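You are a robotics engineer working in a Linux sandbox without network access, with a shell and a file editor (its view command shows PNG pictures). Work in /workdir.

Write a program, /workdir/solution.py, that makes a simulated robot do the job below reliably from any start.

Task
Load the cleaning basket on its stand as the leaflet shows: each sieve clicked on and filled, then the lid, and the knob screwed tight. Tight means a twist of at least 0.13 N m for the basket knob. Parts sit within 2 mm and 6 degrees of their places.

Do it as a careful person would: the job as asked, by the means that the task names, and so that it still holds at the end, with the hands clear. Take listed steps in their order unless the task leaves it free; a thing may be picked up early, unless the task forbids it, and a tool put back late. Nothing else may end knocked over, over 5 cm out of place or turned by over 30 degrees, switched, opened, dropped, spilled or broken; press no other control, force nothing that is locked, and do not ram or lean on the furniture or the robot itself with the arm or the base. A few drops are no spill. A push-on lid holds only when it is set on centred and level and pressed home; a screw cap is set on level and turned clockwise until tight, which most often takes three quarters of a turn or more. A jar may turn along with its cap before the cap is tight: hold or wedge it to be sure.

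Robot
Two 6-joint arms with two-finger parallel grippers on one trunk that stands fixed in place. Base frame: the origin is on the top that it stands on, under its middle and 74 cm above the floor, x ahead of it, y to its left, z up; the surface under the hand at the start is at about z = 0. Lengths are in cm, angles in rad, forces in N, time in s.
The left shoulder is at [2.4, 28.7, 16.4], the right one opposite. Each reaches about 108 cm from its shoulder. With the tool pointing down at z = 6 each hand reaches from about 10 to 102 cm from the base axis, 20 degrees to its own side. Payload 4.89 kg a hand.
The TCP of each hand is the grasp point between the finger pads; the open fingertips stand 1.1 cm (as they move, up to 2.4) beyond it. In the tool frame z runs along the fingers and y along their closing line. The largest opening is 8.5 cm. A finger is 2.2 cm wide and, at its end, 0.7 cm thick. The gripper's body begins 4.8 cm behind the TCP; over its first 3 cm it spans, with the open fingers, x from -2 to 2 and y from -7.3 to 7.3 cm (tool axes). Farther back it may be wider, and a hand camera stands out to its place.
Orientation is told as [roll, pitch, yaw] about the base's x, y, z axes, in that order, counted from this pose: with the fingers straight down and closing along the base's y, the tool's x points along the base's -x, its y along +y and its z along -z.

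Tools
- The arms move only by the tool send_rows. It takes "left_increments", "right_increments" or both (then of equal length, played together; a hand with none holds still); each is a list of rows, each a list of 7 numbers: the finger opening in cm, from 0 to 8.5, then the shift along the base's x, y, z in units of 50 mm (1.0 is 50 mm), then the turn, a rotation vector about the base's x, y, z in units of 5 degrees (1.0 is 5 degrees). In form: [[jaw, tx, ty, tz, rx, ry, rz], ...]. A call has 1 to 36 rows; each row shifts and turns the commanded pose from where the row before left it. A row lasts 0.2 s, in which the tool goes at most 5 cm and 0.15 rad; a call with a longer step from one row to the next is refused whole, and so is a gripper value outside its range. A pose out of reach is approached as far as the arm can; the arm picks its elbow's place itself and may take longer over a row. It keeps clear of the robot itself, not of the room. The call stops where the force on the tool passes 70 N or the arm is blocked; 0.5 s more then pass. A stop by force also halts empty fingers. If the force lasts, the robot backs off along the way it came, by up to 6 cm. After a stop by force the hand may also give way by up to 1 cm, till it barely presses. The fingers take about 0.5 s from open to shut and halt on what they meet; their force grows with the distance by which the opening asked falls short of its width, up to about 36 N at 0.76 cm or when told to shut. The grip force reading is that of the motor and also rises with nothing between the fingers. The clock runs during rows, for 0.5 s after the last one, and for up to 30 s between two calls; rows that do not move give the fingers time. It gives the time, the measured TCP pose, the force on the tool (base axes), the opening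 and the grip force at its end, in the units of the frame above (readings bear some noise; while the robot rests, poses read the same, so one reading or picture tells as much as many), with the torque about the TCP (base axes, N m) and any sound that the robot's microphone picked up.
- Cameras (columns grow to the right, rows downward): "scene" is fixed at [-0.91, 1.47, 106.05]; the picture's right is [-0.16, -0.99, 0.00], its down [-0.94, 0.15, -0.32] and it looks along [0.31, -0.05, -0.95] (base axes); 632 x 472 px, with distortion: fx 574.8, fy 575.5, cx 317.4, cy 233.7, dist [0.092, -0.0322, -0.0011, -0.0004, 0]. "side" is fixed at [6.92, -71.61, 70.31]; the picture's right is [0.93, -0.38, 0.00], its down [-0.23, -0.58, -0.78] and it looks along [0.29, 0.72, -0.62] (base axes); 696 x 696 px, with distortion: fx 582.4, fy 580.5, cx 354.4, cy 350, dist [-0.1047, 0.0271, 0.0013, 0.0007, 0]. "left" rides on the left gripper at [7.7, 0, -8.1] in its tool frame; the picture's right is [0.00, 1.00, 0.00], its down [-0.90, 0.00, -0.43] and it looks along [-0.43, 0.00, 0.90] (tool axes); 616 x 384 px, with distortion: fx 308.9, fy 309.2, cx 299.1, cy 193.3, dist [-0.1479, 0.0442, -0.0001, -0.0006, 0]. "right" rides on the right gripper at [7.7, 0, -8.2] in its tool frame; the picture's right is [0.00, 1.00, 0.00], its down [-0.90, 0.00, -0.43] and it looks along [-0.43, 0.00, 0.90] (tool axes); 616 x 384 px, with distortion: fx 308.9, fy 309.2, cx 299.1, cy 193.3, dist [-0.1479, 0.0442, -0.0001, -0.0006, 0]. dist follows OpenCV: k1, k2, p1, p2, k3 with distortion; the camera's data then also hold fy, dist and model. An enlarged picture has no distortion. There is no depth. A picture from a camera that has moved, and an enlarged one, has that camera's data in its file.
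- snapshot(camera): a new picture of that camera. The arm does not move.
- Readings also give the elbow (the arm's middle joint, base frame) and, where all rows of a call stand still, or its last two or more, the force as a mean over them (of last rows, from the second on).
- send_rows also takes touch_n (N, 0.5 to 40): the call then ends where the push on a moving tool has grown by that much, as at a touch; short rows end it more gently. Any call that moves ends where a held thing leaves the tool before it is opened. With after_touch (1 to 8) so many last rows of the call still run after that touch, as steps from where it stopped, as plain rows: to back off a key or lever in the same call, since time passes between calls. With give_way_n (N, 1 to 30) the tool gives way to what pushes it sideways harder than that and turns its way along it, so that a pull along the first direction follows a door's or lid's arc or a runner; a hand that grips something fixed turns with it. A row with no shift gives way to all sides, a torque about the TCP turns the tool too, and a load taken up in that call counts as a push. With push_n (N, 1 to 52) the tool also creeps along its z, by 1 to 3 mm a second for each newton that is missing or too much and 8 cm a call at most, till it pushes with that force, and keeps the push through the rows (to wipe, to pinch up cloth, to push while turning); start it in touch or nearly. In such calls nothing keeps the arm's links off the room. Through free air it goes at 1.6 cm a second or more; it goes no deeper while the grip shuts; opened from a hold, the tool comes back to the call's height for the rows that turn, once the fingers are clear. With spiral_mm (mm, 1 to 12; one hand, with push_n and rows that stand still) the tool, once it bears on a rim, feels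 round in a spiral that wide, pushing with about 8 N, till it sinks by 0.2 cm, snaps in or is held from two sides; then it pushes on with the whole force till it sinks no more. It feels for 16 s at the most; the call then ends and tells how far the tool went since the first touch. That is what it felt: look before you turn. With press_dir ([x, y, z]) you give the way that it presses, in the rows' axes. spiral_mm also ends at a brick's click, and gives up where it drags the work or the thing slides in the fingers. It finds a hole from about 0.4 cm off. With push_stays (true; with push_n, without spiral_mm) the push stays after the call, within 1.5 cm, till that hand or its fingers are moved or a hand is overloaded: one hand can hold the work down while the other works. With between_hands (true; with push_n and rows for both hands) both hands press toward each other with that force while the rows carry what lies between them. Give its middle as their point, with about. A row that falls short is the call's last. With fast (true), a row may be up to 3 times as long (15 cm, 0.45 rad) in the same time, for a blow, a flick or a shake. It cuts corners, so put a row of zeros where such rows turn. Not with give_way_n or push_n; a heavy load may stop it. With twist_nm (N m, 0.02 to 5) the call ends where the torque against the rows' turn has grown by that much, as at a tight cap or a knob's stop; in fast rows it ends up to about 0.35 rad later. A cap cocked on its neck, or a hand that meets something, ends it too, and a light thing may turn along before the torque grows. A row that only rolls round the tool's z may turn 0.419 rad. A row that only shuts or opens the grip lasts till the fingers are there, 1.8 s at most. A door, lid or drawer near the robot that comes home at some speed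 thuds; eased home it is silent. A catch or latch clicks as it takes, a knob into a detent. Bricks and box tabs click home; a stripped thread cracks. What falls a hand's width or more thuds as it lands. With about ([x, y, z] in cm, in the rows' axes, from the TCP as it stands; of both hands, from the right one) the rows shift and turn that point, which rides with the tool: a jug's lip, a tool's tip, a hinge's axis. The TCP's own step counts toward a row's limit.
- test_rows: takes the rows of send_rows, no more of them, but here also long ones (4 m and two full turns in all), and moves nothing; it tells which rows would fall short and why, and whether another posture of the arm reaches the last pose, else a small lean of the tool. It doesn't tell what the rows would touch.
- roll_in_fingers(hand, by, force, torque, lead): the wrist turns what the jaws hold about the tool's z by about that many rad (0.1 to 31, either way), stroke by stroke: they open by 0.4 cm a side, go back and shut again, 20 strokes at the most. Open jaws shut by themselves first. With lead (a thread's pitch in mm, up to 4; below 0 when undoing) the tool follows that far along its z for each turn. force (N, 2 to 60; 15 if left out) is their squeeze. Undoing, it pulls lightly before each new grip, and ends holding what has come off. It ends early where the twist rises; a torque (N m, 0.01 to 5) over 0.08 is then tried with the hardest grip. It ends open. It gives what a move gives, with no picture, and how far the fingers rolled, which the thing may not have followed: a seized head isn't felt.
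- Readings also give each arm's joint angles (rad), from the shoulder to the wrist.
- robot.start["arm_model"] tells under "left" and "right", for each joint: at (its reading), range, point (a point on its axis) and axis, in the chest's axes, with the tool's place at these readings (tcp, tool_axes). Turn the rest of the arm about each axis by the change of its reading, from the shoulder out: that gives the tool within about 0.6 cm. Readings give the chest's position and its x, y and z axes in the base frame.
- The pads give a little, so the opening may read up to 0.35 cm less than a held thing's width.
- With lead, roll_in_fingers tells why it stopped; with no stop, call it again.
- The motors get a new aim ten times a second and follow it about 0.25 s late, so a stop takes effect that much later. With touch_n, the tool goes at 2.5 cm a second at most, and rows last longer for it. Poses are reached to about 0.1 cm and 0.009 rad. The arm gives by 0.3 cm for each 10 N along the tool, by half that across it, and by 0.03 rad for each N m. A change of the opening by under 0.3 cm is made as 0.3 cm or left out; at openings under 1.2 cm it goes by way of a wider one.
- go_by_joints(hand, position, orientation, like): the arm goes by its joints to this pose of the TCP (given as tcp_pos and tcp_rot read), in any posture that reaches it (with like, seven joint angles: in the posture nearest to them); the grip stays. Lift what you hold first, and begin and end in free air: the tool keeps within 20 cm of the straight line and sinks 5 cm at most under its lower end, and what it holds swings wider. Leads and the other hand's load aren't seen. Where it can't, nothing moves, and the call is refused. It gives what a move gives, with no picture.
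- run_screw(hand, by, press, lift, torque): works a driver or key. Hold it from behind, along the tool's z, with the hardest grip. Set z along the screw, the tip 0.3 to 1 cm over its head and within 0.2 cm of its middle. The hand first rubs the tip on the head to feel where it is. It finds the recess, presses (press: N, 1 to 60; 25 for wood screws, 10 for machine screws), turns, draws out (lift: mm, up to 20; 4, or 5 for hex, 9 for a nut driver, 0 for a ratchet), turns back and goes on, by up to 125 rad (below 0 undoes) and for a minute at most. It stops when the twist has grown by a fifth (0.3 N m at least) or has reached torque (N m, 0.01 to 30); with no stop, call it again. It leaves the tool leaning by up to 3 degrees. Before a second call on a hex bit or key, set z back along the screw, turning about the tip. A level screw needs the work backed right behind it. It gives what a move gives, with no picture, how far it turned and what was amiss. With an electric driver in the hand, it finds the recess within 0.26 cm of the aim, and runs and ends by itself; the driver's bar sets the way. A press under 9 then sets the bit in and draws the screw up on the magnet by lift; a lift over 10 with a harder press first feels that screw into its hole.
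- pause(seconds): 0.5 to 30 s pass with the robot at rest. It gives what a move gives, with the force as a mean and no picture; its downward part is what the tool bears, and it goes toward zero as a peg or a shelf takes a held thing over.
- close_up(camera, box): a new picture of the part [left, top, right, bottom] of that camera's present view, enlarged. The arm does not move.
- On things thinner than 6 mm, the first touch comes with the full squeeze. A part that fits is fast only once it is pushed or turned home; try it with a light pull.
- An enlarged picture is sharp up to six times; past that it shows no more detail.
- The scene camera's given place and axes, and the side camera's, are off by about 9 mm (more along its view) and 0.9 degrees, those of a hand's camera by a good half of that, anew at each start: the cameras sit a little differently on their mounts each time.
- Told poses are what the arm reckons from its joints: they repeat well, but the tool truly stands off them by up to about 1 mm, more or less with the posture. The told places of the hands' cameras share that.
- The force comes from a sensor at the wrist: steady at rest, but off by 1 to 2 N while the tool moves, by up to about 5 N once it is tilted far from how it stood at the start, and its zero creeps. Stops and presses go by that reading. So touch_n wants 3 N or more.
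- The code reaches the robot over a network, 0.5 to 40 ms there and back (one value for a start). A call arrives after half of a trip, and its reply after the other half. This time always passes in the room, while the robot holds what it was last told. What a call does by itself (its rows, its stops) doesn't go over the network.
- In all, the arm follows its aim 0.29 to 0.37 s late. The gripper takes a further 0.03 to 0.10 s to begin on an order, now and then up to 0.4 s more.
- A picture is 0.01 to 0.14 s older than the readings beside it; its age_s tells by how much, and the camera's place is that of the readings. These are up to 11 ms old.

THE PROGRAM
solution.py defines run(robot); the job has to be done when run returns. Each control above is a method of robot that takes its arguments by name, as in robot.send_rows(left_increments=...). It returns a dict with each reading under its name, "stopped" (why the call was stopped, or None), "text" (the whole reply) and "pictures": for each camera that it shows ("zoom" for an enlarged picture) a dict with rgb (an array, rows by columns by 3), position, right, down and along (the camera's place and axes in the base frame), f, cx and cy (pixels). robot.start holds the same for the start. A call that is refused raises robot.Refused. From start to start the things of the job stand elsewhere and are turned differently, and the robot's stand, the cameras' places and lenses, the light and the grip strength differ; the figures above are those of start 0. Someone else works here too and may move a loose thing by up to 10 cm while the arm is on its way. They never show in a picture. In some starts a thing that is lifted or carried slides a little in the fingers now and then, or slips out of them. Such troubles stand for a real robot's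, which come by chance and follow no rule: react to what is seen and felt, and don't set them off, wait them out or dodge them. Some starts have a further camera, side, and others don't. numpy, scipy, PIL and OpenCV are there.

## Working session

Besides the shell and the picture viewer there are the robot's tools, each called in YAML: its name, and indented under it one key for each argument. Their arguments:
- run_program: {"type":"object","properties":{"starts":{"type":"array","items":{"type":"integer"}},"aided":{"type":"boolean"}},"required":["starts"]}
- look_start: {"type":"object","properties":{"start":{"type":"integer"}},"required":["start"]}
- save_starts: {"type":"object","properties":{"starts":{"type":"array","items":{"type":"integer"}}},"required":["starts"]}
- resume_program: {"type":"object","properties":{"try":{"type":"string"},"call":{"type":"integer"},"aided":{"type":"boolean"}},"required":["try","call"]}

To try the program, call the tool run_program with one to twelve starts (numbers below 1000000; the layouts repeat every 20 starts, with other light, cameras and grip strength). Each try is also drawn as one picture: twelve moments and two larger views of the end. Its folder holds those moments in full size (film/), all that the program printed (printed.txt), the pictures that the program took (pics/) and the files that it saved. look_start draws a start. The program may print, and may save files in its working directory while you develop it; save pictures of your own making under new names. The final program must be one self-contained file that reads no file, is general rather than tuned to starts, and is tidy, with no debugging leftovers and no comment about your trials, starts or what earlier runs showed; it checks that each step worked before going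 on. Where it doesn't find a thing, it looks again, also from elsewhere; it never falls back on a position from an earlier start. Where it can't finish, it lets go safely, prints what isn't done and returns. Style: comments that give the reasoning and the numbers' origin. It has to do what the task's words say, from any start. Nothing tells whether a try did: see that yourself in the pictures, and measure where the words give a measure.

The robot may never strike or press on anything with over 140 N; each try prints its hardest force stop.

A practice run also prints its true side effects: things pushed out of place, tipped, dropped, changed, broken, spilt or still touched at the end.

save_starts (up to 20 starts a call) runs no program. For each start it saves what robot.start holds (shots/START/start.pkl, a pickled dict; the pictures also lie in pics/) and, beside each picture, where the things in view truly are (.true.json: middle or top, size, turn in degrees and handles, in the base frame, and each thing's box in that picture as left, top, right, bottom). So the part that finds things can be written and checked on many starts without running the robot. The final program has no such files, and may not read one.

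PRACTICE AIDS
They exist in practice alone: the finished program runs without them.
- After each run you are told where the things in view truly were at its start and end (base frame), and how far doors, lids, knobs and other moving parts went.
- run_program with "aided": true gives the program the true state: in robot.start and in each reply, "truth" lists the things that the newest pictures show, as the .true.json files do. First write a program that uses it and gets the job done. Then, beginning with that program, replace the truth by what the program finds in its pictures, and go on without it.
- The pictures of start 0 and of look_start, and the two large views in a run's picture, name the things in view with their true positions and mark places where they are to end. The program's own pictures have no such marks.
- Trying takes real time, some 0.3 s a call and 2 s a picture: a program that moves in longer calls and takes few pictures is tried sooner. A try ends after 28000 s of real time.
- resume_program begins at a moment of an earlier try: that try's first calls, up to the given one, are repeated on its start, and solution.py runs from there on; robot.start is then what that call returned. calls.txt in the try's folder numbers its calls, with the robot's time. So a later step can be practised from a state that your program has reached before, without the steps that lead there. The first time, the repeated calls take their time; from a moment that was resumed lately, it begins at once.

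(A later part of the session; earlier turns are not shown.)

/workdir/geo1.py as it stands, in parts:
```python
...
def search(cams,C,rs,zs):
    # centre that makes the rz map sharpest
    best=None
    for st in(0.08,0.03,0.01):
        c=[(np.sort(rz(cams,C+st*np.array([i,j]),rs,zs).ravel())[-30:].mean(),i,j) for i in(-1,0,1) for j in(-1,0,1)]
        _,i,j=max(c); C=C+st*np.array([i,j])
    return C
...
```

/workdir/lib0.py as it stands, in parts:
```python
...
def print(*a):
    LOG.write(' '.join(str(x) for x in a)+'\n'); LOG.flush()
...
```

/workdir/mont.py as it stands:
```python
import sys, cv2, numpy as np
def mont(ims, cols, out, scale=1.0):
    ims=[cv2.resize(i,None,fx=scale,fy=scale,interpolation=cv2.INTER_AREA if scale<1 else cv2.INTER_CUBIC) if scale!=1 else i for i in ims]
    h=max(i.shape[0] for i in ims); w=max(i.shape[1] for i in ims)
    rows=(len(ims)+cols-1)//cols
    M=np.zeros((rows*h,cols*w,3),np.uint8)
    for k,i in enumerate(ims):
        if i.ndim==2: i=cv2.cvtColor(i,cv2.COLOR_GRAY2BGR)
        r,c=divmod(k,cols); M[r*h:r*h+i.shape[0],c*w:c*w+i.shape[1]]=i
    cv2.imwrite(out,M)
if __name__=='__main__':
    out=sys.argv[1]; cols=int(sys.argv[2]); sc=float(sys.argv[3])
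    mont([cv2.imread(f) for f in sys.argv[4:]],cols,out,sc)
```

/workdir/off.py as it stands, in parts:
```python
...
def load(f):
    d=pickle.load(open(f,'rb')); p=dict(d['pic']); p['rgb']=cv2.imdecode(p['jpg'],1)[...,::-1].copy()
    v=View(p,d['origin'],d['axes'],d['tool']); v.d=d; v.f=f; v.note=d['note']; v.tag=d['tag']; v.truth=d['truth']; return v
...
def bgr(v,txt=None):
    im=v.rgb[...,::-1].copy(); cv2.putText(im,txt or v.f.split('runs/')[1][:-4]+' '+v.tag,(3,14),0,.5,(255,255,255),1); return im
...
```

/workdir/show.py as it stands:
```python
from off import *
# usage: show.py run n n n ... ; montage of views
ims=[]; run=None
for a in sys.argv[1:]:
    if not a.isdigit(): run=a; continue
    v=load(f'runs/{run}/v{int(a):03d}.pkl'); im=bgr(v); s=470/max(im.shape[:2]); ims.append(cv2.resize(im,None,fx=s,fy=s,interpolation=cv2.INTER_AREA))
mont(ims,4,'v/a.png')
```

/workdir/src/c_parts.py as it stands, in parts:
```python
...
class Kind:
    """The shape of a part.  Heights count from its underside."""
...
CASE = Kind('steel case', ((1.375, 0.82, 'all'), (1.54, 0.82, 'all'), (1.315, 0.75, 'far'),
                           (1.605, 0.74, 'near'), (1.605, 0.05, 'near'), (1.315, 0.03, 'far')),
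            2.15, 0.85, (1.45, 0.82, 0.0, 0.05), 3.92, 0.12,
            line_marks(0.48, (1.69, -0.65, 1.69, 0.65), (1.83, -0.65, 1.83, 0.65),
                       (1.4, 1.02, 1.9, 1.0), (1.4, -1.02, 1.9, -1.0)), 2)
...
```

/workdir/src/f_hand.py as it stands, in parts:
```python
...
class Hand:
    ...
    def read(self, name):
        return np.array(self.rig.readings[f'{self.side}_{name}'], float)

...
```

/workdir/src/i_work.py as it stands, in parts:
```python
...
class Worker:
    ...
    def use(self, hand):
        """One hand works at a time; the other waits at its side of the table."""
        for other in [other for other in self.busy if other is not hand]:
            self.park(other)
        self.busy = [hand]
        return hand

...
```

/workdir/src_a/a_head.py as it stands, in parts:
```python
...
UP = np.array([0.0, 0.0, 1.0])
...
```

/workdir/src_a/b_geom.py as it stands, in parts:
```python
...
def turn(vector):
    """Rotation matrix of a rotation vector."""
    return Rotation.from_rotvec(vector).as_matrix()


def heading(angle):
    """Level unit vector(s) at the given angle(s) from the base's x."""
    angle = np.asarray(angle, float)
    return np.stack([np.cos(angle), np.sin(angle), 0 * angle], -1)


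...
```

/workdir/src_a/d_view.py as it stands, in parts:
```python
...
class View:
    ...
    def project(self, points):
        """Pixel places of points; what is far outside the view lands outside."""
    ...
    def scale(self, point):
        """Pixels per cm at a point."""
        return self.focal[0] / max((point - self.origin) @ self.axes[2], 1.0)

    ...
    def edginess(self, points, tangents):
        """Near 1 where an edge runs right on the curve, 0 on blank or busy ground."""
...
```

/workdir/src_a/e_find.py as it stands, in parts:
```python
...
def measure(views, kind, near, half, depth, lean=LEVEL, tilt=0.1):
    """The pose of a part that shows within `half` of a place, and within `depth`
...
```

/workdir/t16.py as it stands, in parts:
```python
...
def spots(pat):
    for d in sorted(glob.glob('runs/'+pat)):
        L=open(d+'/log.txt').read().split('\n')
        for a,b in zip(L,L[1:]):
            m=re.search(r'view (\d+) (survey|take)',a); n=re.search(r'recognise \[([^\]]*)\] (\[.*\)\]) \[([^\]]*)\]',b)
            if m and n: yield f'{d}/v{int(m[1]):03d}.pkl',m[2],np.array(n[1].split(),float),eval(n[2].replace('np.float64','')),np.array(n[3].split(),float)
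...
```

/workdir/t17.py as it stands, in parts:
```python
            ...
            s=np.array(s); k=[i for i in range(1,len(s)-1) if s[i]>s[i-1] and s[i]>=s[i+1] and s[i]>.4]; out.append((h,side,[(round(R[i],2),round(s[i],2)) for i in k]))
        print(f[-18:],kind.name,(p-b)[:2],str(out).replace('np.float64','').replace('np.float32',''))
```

View /workdir/runs/030_start0/film.png

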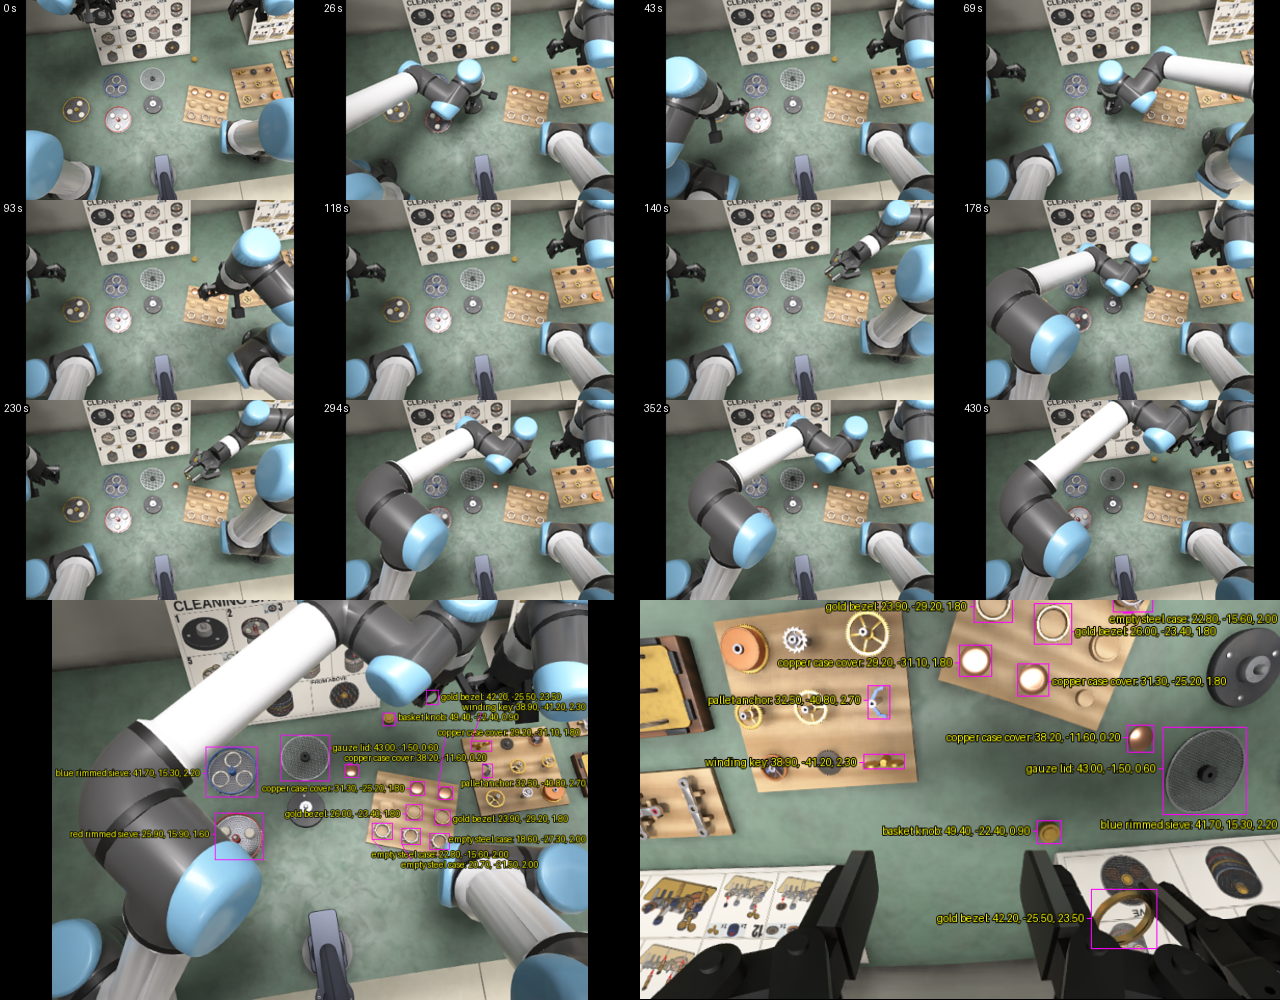

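```bash
cd /workdir && cat off.py; python - <<'E'
import pickle,glob
for r in ('030_start64','030_start0'):
  for f in sorted(glob.glob(f'runs/{r}/v*.pkl')):
    d=pickle.load(open(f,'rb'))
    if d['note'] or d['tag']=='in_fingers': print(f[-7:-4],d['tag'],d['note'][1:2],end=' | ')
  print()
E
```

```text
import glob,pickle,time,sys,os
for f in sorted(glob.glob('/workdir/src/[a-y]_*.py')): exec(open(f).read())
from mont import mont
np.set_printoptions(precision=3,suppress=True,linewidth=200)
def trace(*a): print(*a)
def load(f):
    d=pickle.load(open(f,'rb')); p=dict(d['pic']); p['rgb']=cv2.imdecode(p['jpg'],1)[...,::-1].copy()
    v=View(p,d['origin'],d['axes'],d['tool']); v.d=d; v.f=f; v.note=d['note']; v.tag=d['tag']; v.truth=d['truth']; return v
def views(pat,note=None,tag=None):
    for f in sorted(glob.glob(f'/workdir/runs/{pat}/v*.pkl')):
        d=pickle.load(open(f,'rb'))
        if (note is None or d['note'] in note) and (tag is None or d['tag'] in tag): yield load(f)
def bgr(v,txt=None):
    im=v.rgb[...,::-1].copy(); cv2.putText(im,txt or v.f.split('runs/')[1][:-4]+' '+v.tag,(3,14),0,.5,(255,255,255),1); return im
def drawn(v,circles,base,lean=(0,0,0),im=None,col=(255,0,255)):
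    im=bgr(v) if im is None else im; P=outline(v,circles,base,lean)[0]@turn(lean).T+base
    for u,s in zip(v.project(P),v.sees(P)):
        if s: cv2.circle(im,(int(round(u[0])),int(round(u[1]))),1,col,-1)
    return im
051 in_fingers  | 052 in_fingers ('copper cover',) | 053 two_views ('copper cover',) | 054 two_views ('copper cover',) | 055 two_views ('copper cover',) | 056 two_views ('copper cover',) | 057 _work ('copper cover',) | 058 _work ('copper cover',) | 059 _work ('copper cover',) | 060 _work ('copper cover',) | 061 _work ('copper cover',) | 064 in_fingers  | 065 in_fingers ('gold bezel',) | 066 two_views ('gold bezel',) | 067 two_views ('gold bezel',) | 068 two_views ('gold bezel',) | 069 two_views ('gold bezel',) | 070 _work ('gold bezel',) | 071 _work ('gold bezel',) | 072 _work ('gold bezel',) | 073 _work ('gold bezel',) | 074 _work ('gold bezel',) | 077 in_fingers  | 078 in_fingers ('steel case',) | 079 two_views ('steel case',) | 080 two_views ('steel case',) | 081 two_views ('steel case',) | 082 two_views ('steel case',) | 083 _work ('steel case',) | 084 _work ('steel case',) | 085 _work ('steel case',) | 086 _work ('steel case',) | 087 _work ('steel case',) | 090 in_fingers  | 093 in_fingers  | 094 in_fingers ('basket knob',) | 095 two_views ('basket knob',) | 096 two_views ('basket knob',) | 097 two_views ('basket knob',) | 098 two_views ('basket knob',) | 099 _work ('basket knob',) | 100 _work ('basket knob',) | 101 _work ('basket knob',) | 102 _work ('basket knob',) | 103 _work ('basket knob',) | 
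050 in_fingers  | 051 in_fingers ('copper cover',) | 052 two_views ('copper cover',) | 053 two_views ('copper cover',) | 054 two_views ('copper cover',) | 055 two_views ('copper cover',) | 056 _work ('copper cover',) | 057 _work ('copper cover',) | 058 _work ('copper cover',) | 059 _work ('copper cover',) | 060 _work ('copper cover',) | 063 in_fingers  | 064 in_fingers ('gold bezel',) | 
```

```bash
cd /workdir && python show.py 030_start64 51 52 58 60 64 65 71 73 77 78 84 86 93 94 100 102
```

```text
(no output)
```

View /workdir/v/a.png

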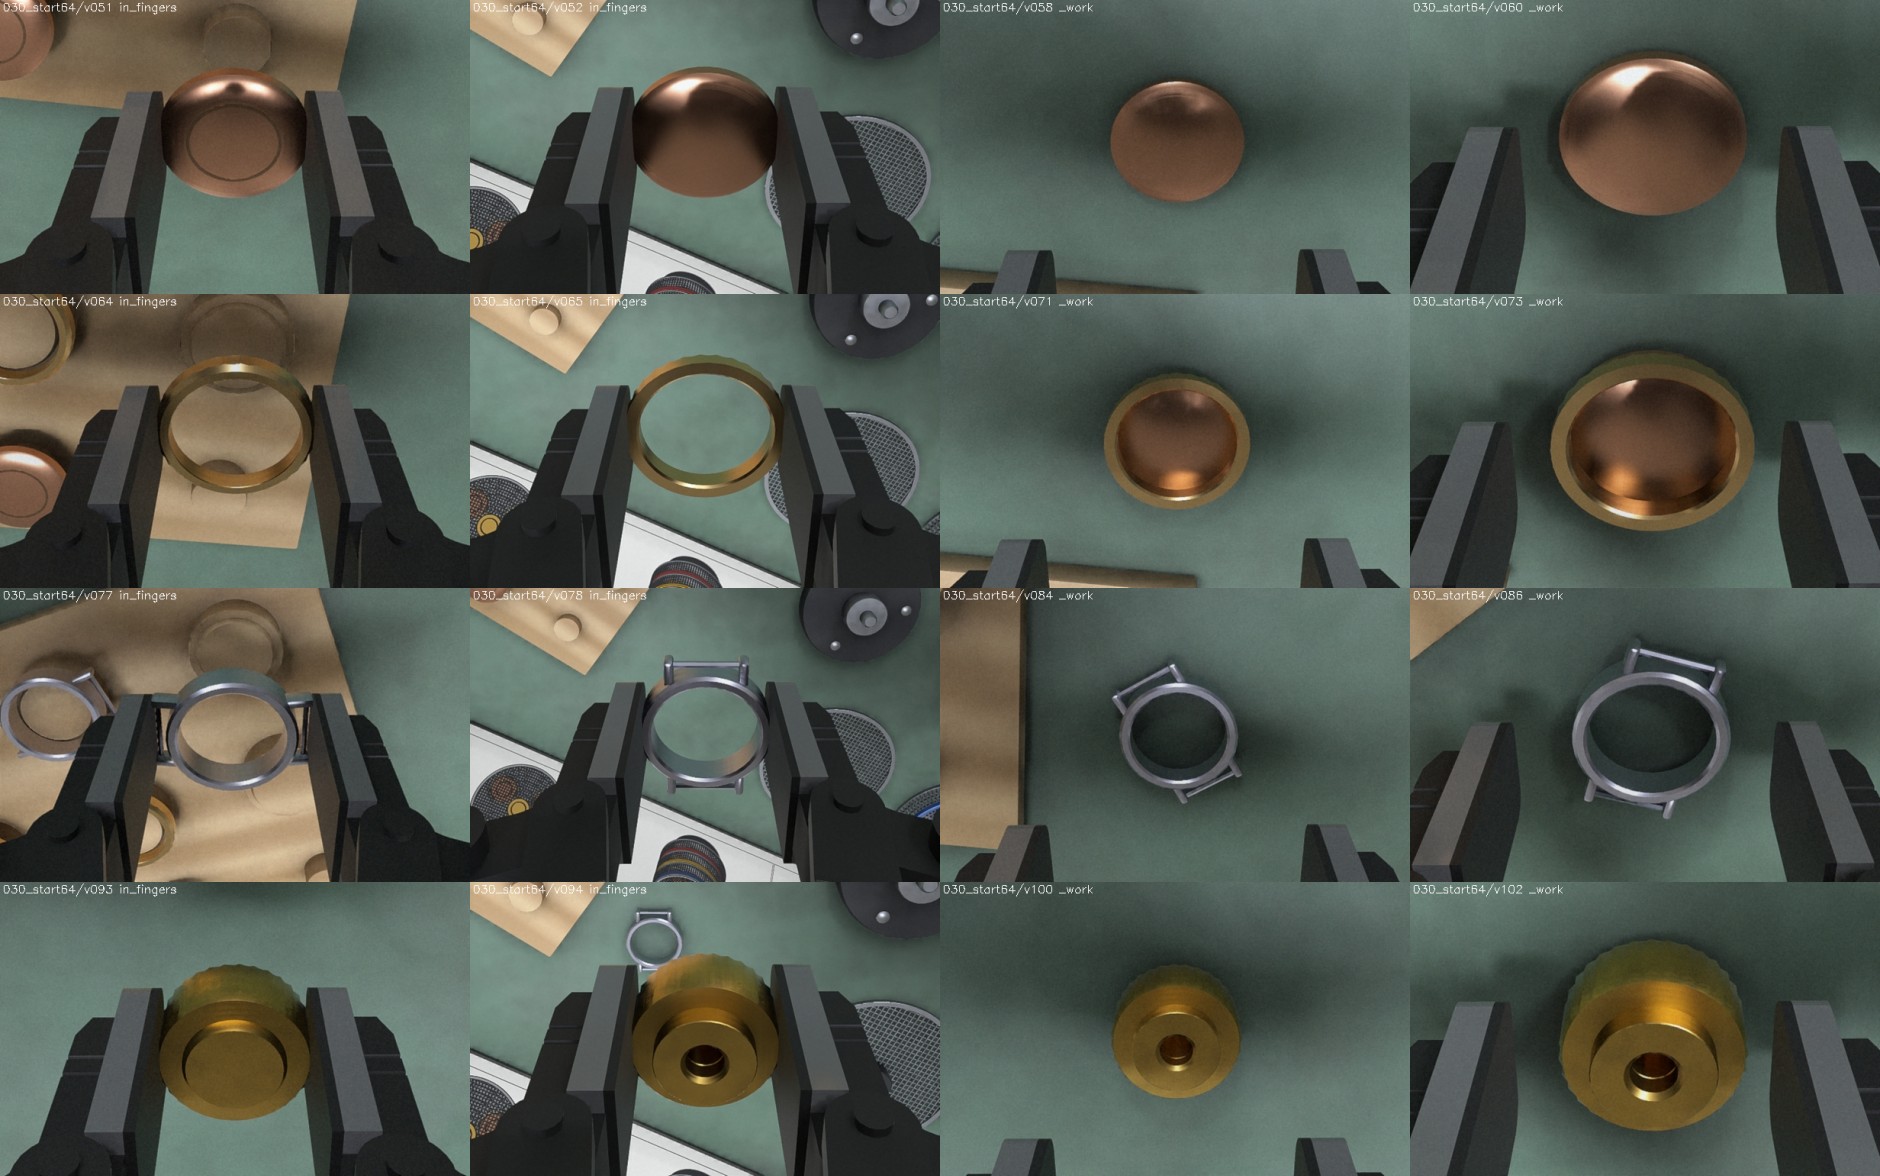

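```bash
cd /workdir && cat > g3.py <<'E'
from off import *
import matplotlib; matplotlib.use('Agg')
import matplotlib.pyplot as plt
sets={'cover':('030_start64',range(53,61),(23.7,-13.2,0),((1.53,0.47,'all'),(1.53,0.18,'near'))),
'cover0':('030_start0',range(52,60),(38.2,-11.6,0),((1.53,0.47,'all'),(1.53,0.18,'near'))),
'bezel':('030_start64',range(66,74),(23.7,-13.2,0.47),((1.74,0.5,'all'),(1.44,0.44,'all'),(1.74,0.13,'near'))),
'case':('030_start64',range(79,87),(41.4,-9.9,0),CASE.circles),
'knob':('030_start64',range(95,103),(17.3,-13.2,0),((1.30,1.24,'all'),(0.88,1.72,'all'),(1.33,0.19,'near'),(0.38,1.72,'all')))}
fig,ax=plt.subplots(len(sets),2,figsize=(18,16))
for row,(name,(run,ns,base,circ)) in enumerate(sets.items()):
    vs=[load(f'runs/{run}/v{n:03d}.pkl') for n in ns]; base=np.array(base,float)
    R=np.arange(0.2,1.9,0.01); H=np.arange(-0.2,2.0 if name=='knob' else 1.0,0.02); S=np.zeros((2,len(H),len(R)))
    for v in vs:
        k=Kind('x',circ,1.7,0.5); t=measure([v],k,base,0.5,0.02,tilt=0.003); print(name,t.base,round(t.match,2))
        eye=v.origin-t.base; f=np.arctan2(eye[1],eye[0])
        for s in (0,1):
            a=f+np.pi*s+np.linspace(-1.4,1.4,30)
            for i,h in enumerate(H):
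                P=t.base+R[:,None,None]*heading(a)+h*UP
                S[s,i]+=v.edginess(P,np.broadcast_to(heading(a+np.pi/2),P.shape)).mean(1)/len(vs)
    for s in (0,1):
        ax[row,s].imshow(S[s],origin='lower',extent=(R[0],R[-1],H[0],H[-1]),aspect='auto',vmin=0,vmax=1); ax[row,s].set_title(name+(' near',' far')[s])
        pk=(S[s]==maximum_filter(S[s],(9,7)))&(S[s]>0.35)
        print(name,('near','far')[s],[(round(R[j],2),round(H[i],2),round(S[s][i,j],2)) for i,j in np.argwhere(pk)].__repr__().replace('np.float64',''))
plt.tight_layout(); plt.savefig('v/a.png',dpi=70)
E
python g3.py
```

```text
Traceback (most recent call last):
  File "/workdir/g3.py", line 2, in <module>
    import matplotlib; matplotlib.use('Agg')
    ^^^^^^^^^^^^^^^^^
ModuleNotFoundError: No module named 'matplotlib'
```

```bash
cd /workdir && python - <<'E'
s=open('g3.py').read()
s=s.replace("import matplotlib; matplotlib.use('Agg')\nimport matplotlib.pyplot as plt\n","ims=[]\n").replace("fig,ax=plt.subplots(len(sets),2,figsize=(18,16))\n","")
s=s.replace("        ax[row,s].imshow(S[s],origin='lower',extent=(R[0],R[-1],H[0],H[-1]),aspect='auto',vmin=0,vmax=1); ax[row,s].set_title(name+(' near',' far')[s])\n","""        im=cv2.applyColorMap(cv2.resize((np.clip(S[s][::-1],0,1)*255).astype(np.uint8),(850,230)),cv2.COLORMAP_VIRIDIS); cv2.putText(im,name+(' near',' far')[s],(5,20),0,.6,(255,255,255),1)
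        for r in np.arange(0.2,1.9,0.1): cv2.putText(im,f'{r:.1f}',(int((r-0.2)*500),226),0,.4,(255,255,255),1)
        ims.append(im)
""").replace("plt.tight_layout(); plt.savefig('v/a.png',dpi=70)","cv2.imwrite('v/a.png',np.vstack([np.hstack(ims[i:i+2]) for i in range(0,len(ims),2)]))")
open('g3.py','w').write(s)
E
python g3.py | grep -E "near|far"; python g3.py | grep -vE "near|far" | awk 'NR%4==0'
```

```text
cover near [((1.3), (-0.18), (0.42)), ((1.4), (-0.16), (0.54)), ((1.35), (0.16), (0.44)), ((1.52), (0.16), (0.7)), ((1.54), (0.48), (0.88)), ((1.42), (0.54), (0.52)), ((1.81), (0.74), (0.36)), ((1.75), (0.82), (0.42)), ((1.54), (0.9), (0.5)), ((1.72), (0.96), (0.47))]
cover far [((0.47), (-0.2), (0.37)), ((0.58), (-0.2), (0.38)), ((1.54), (0.46), (0.96))]
cover0 near [((1.32), (-0.14), (0.48)), ((1.51), (-0.08), (0.65)), ((1.52), (0.14), (0.75)), ((1.36), (0.16), (0.5)), ((1.73), (0.34), (0.41)), ((1.38), (0.42), (0.62)), ((1.54), (0.5), (0.84)), ((1.74), (0.56), (0.41)), ((1.81), (0.76), (0.41)), ((1.52), (0.84), (0.56)), ((1.7), (0.9), (0.53))]
cover0 far [((1.54), (0.46), (0.97))]
bezel near [((1.31), (-0.2), (0.45)), ((1.18), (-0.18), (0.37)), ((1.87), (-0.1), (0.49)), ((1.65), (-0.08), (0.6)), ((1.89), (0.1), (0.48)), ((1.72), (0.12), (0.62)), ((1.89), (0.24), (0.48)), ((1.74), (0.5), (0.97)), ((1.49), (0.56), (0.84))]
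bezel far [((1.1), (-0.2), (0.38)), ((1.42), (0.08), (0.65)), ((1.45), (0.42), (0.88)), ((1.75), (0.48), (0.97)), ((1.22), (0.68), (0.39)), ((1.14), (0.96), (0.44))]
case near [((1.16), (-0.08), (0.43)), ((1.59), (-0.08), (0.37)), ((1.31), (-0.04), (0.45)), ((1.33), (0.72), (0.9)), ((1.59), (0.72), (0.77)), ((1.37), (0.82), (0.9)), ((1.53), (0.82), (0.77))]
case far [((1.89), (-0.2), (0.38)), ((1.66), (-0.12), (0.42)), ((1.61), (0.02), (0.4)), ((1.29), (0.12), (0.73)), ((1.62), (0.18), (0.42)), ((1.69), (0.28), (0.51)), ((1.03), (0.46), (0.42)), ((1.07), (0.54), (0.41)), ((0.99), (0.68), (0.39)), ((1.33), (0.72), (0.89)), ((1.54), (0.8), (0.88)), ((0.89), (0.84), (0.37)), ((1.36), (0.84), (0.73)), ((0.83), (0.96), (0.35))]
knob near [((1.27), (-0.16), (0.5)), ((1.42), (-0.16), (0.47)), ((1.2), (-0.12), (0.53)), ((0.96), (-0.1), (0.35)), ((1.36), (-0.1), (0.46)), ((1.46), (0.02), (0.47)), ((1.27), (0.04), (0.56)), ((1.33), (0.18), (0.56)), ((1.29), (0.3), (0.55)), ((1.53), (0.32), (0.5)), ((0.55), (0.46), (0.39)), ((1.31), (0.48), (0.52)), ((1.37), (0.5), (0.5)), ((1.54), (0.56), (0.49)), ((0.6), (0.58), (0.39)), ((1.37), (0.68), (0.51)), ((0.64), (0.7), (0.39)), ((0.79), (0.84), (0.49)), ((0.69), (0.92), (0.35)), ((1.66), (1.02), (0.4)), ((1.3), (1.24), (0.95)), ((0.91), (1.28), (0.81)), ((0.86), (1.54), (0.82)), ((0.41), (1.64), (0.94)), ((1.03), (1.8), (0.37))]
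knob far [((1.54), (0.56), (0.38)), ((0.4), (1.2), (0.51)), ((1.3), (1.26), (0.96)), ((0.21), (1.46), (0.35)), ((0.34), (1.54), (0.83)), ((0.92), (1.62), (0.38)), ((0.42), (1.66), (0.78)), ((0.82), (1.8), (0.39))]
cover [ 23.747 -13.209  -0.02 ] 0.86
cover [ 23.66  -13.211   0.02 ] 0.8
cover0 [ 38.236 -11.599  -0.02 ] 0.82
cover0 [ 38.197 -11.593   0.   ] 0.84
bezel [ 23.76  -13.235   0.49 ] 0.84
bezel [ 23.69  -13.169   0.45 ] 0.82
case [41.422 -9.947 -0.02 ] 0.74
case [41.349 -9.916 -0.02 ] 0.75
knob [ 17.315 -13.169   0.   ] 0.78
knob [ 17.307 -13.137   0.02 ] 0.55
```

View /workdir/v/a.png

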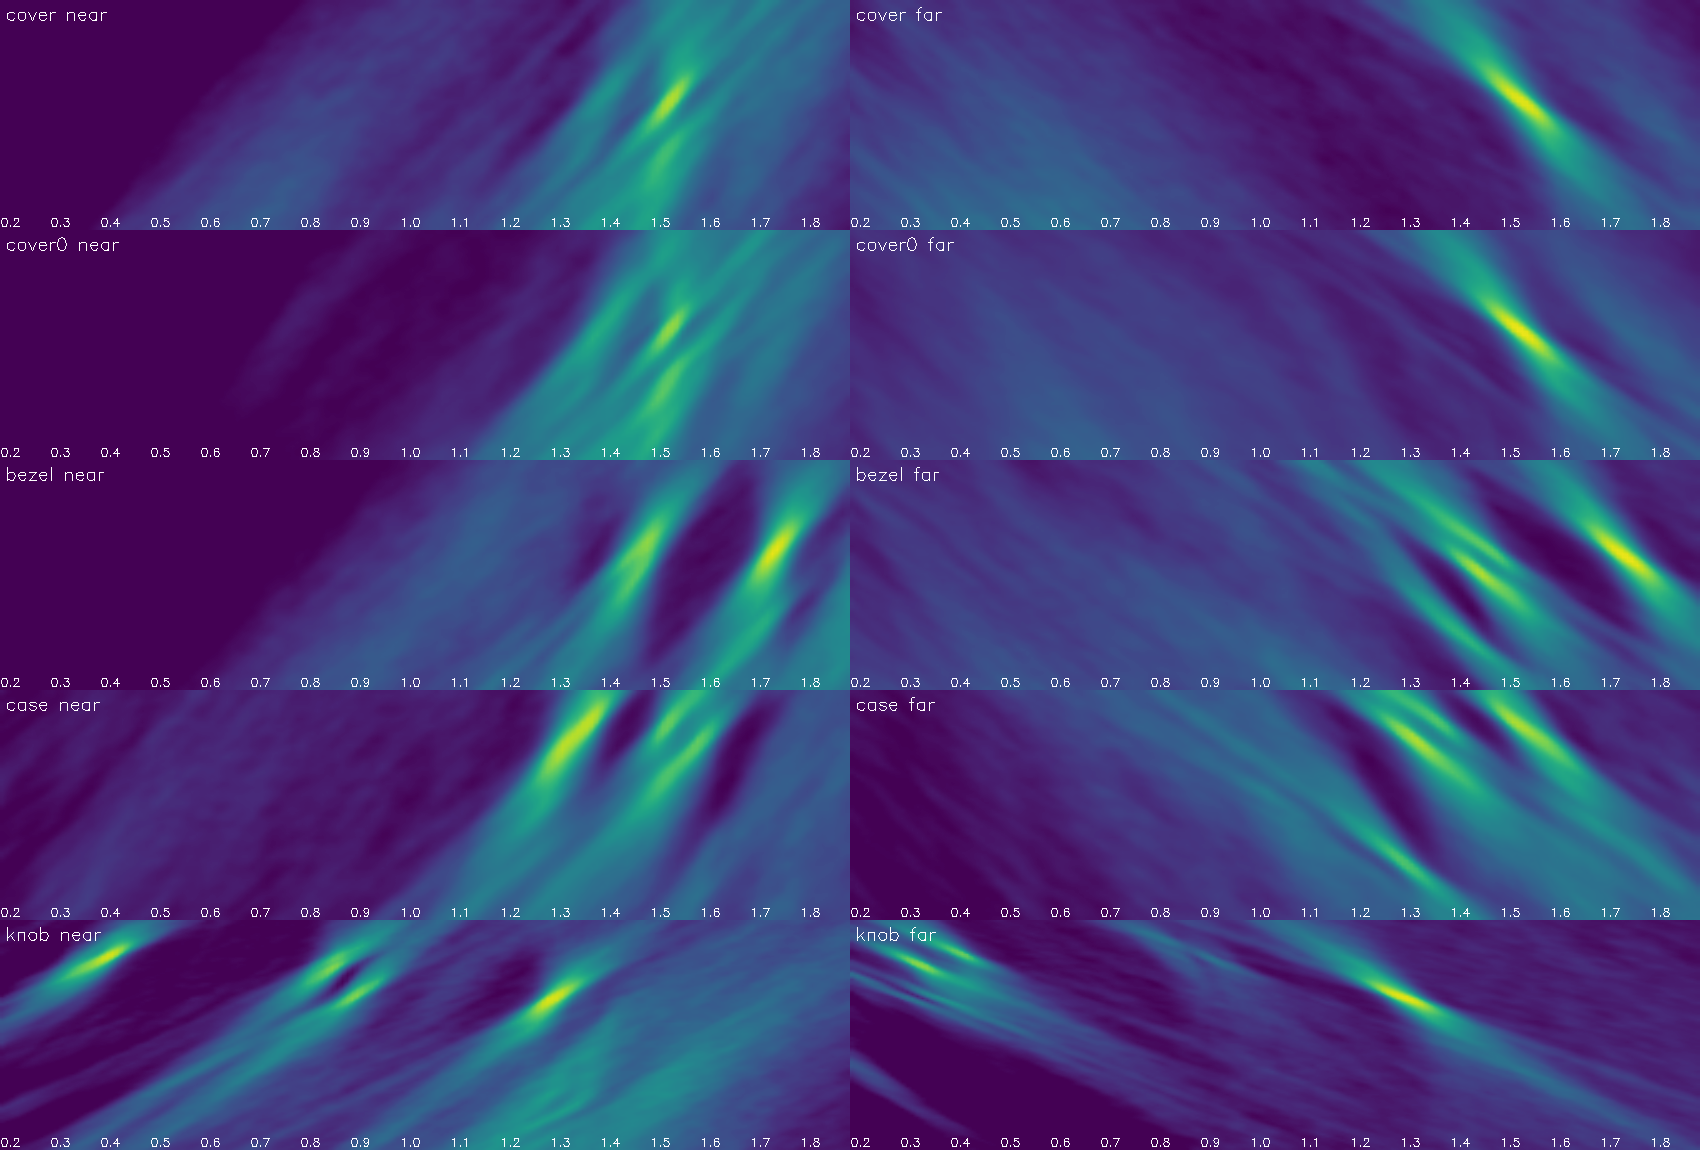

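```bash
cd /workdir && cat > g4.py <<'E'
from off import *
import re
def cases(run):
    log=open(f'runs/{run}/log.txt').read().split('\n'); out=[]
    for i,l in enumerate(log):
        m=re.search(r'seen steel case \[(.*?)\]',l)
        if m:
            n=int(re.search(r'view (\d+)',log[i-1])[1]); b=np.array(m[1].split(),float)
            out+=[(load(f'runs/{run}/v{k:03d}.pkl'),b) for k in (n,n+1)]
    return out
up=[c for r in ('025_start21','025_start28','025_start33','025_start36') for c in cases(r)]
dn=[(load(f'runs/030_start64/v{n:03d}.pkl'),np.array([41.4,-9.9,0])) for n in range(79,87)]
ims=[]
X=np.arange(1.5,2.1,0.005); Y=np.arange(0.6,1.2,0.005); H=np.arange(-0.1,1.0,0.02)
for name,S in (('up',up),('down',dn)):
    A=np.zeros((len(H),len(X))); B=A.copy(); n=0
    for v,b in S:
        t=measure([v],CASE,b,0.5,0.2,tilt=0.003)
        if t.match<0.55: continue
        for half in (0,np.pi):
            R=turn((t.bearing+half)*UP); s=np.linspace(-.6,.6,12); s2=np.linspace(1.45,1.85,8); n+=1
            for i,h in enumerate(H):
                P=np.stack(np.broadcast_arrays(X[:,None],s[None],h),-1)@R.T+t.base
                A[i]+=v.edginess(P,np.broadcast_to(R[:,1],P.shape)).mean(1)
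                for sg in (1,-1):
                    P=np.stack(np.broadcast_arrays(s2[None],sg*Y[:len(X),None],h),-1)@R.T+t.base
                    B[i,:len(P)]+=v.edginess(P,np.broadcast_to(R[:,0],P.shape)).mean(1)/2
    for M,Z,nm in ((A/n,X,'bar'),(B/n,Y,'lug')):
        pk=(M==maximum_filter(M,(7,9)))&(M>0.4); print(name,nm,n,[(float(round(Z[j],3)),float(round(H[i],2)),float(round(M[i,j],2))) for i,j in np.argwhere(pk)])
        im=cv2.applyColorMap(cv2.resize((np.clip(M[::-1],0,1)*255).astype(np.uint8),(600,440)),cv2.COLORMAP_VIRIDIS); cv2.putText(im,name+nm,(5,20),0,.6,(255,255,255),1); ims.append(im)
cv2.imwrite('v/a.png',np.vstack([np.hstack(ims[i:i+2]) for i in range(0,len(ims),2)]))
E
python g4.py
```

```text
up bar 80 [(1.87, 0.34, 0.74), (1.72, 0.36, 0.72), (1.795, 0.38, 0.71), (1.545, 0.66, 0.49)]
up lug 80 [(0.975, 0.18, 0.51), (1.01, 0.24, 0.47), (0.835, 0.44, 0.49), (0.92, 0.46, 0.6), (0.87, 0.52, 0.53), (0.775, 0.54, 0.59), (0.97, 0.54, 0.72), (0.815, 0.6, 0.56), (0.91, 0.62, 0.58)]
down bar 16 [(1.825, 0.06, 0.55), (1.955, 0.1, 0.45), (1.745, 0.18, 0.58), (2.01, 0.26, 0.44), (1.875, 0.28, 0.61), (1.77, 0.3, 0.58), (1.755, 0.52, 0.73), (1.875, 0.52, 0.84), (1.81, 0.62, 0.57), (1.565, 0.68, 0.56), (1.52, 0.8, 0.6), (1.645, 0.9, 0.46), (1.6, 0.98, 0.48)]
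down lug 16 [(0.885, 0.36, 0.41), (0.79, 0.62, 0.42), (0.97, 0.62, 0.59)]
```

View /workdir/v/a.png

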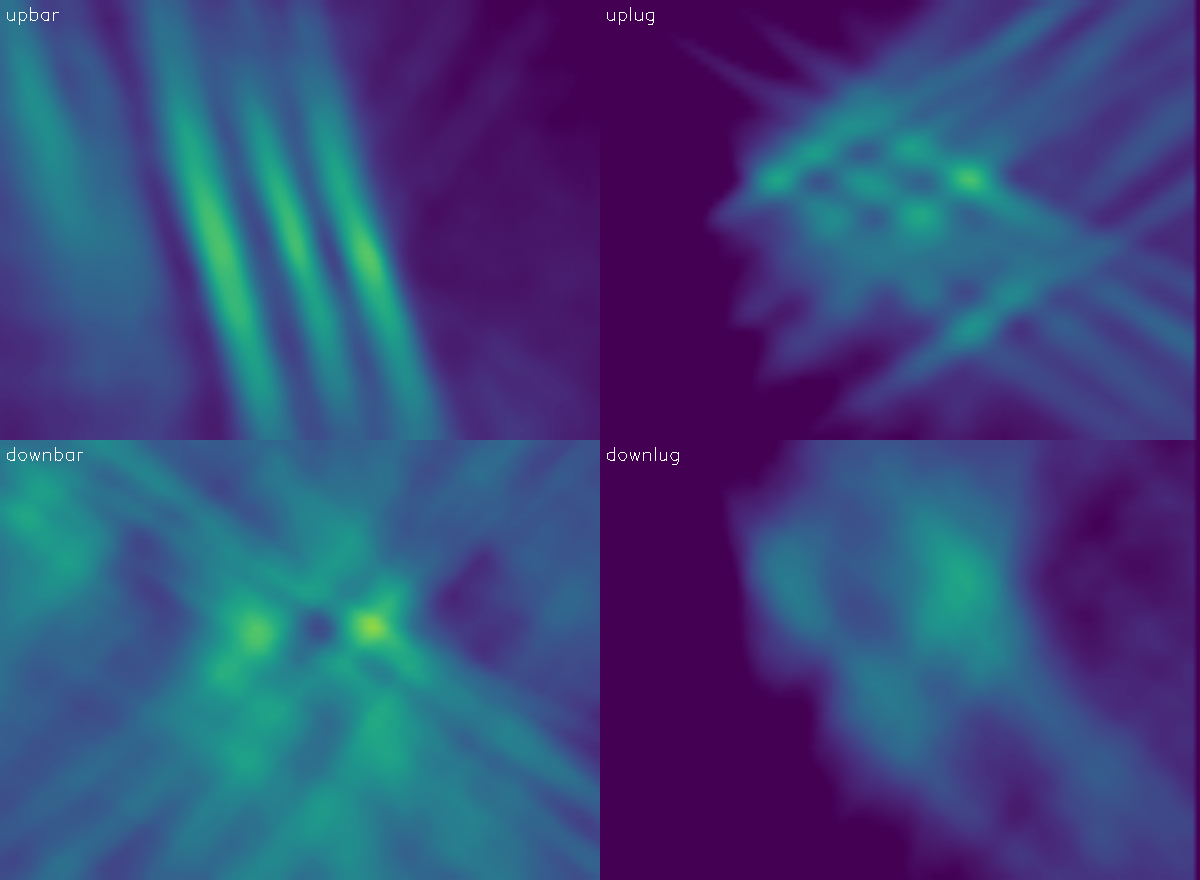

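```bash
cd /workdir && python - <<'E'
from off import *
ims=[]
def pick(run,word,tilt,tags,n):
    out=[]
    for f in sorted(glob.glob(f'runs/{run}/v*.pkl')):
        d=pickle.load(open(f,'rb'))
        t=[t for t in d['truth'] or [] if word in t['name'] and abs(t.get('tilt',0)-tilt)<15]
        if t and d['tag'] in tags:
            v=load(f); c=np.array(t[0]['centre'],float); u=v.project(c)/v.size
            if np.abs(u-.5).max()<.35 and v.scale(c)>15: out.append((v,c)); 
    print(run,[(v.f[-8:-4],v.tag) for v,_ in out][:30], out[0][1] if out else '')
    return out[:n]
for v,c in pick('026_start40','lid',180,('take',),2)+pick('026_start46','lid',180,('take',),2)+pick('024_start1','knob',90,('survey','two_views'),4):
    im=bgr(v); s=900/max(im.shape[:2]) if v.tag=='take' else 900/max(im.shape[:2]); ims.append(cv2.resize(im,None,fx=s,fy=s))
mont(ims,2,'v/a.png')
E
```

```text
026_start40 [('v287', 'take'), ('v288', 'take'), ('v310', 'take'), ('v311', 'take'), ('v332', 'take'), ('v333', 'take'), ('v359', 'take'), ('v360', 'take'), ('v381', 'take'), ('v382', 'take'), ('v405', 'take'), ('v406', 'take'), ('v432', 'take'), ('v433', 'take')] [46.2 -2.3  0.6]
026_start46 [('v162', 'take'), ('v163', 'take'), ('v180', 'take'), ('v181', 'take'), ('v200', 'take'), ('v201', 'take'), ('v221', 'take'), ('v222', 'take'), ('v243', 'take'), ('v244', 'take'), ('v264', 'take'), ('v265', 'take'), ('v285', 'take'), ('v286', 'take')] [43.9 -1.4  0.6]
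024_start1 [('v297', 'two_views'), ('v299', 'two_views'), ('v300', 'two_views'), ('v313', 'survey'), ('v330', 'two_views'), ('v331', 'two_views'), ('v368', 'survey'), ('v403', 'survey'), ('v428', 'two_views'), ('v429', 'two_views'), ('v430', 'two_views'), ('v431', 'two_views')] [33.5 -6.1  1.4]
```

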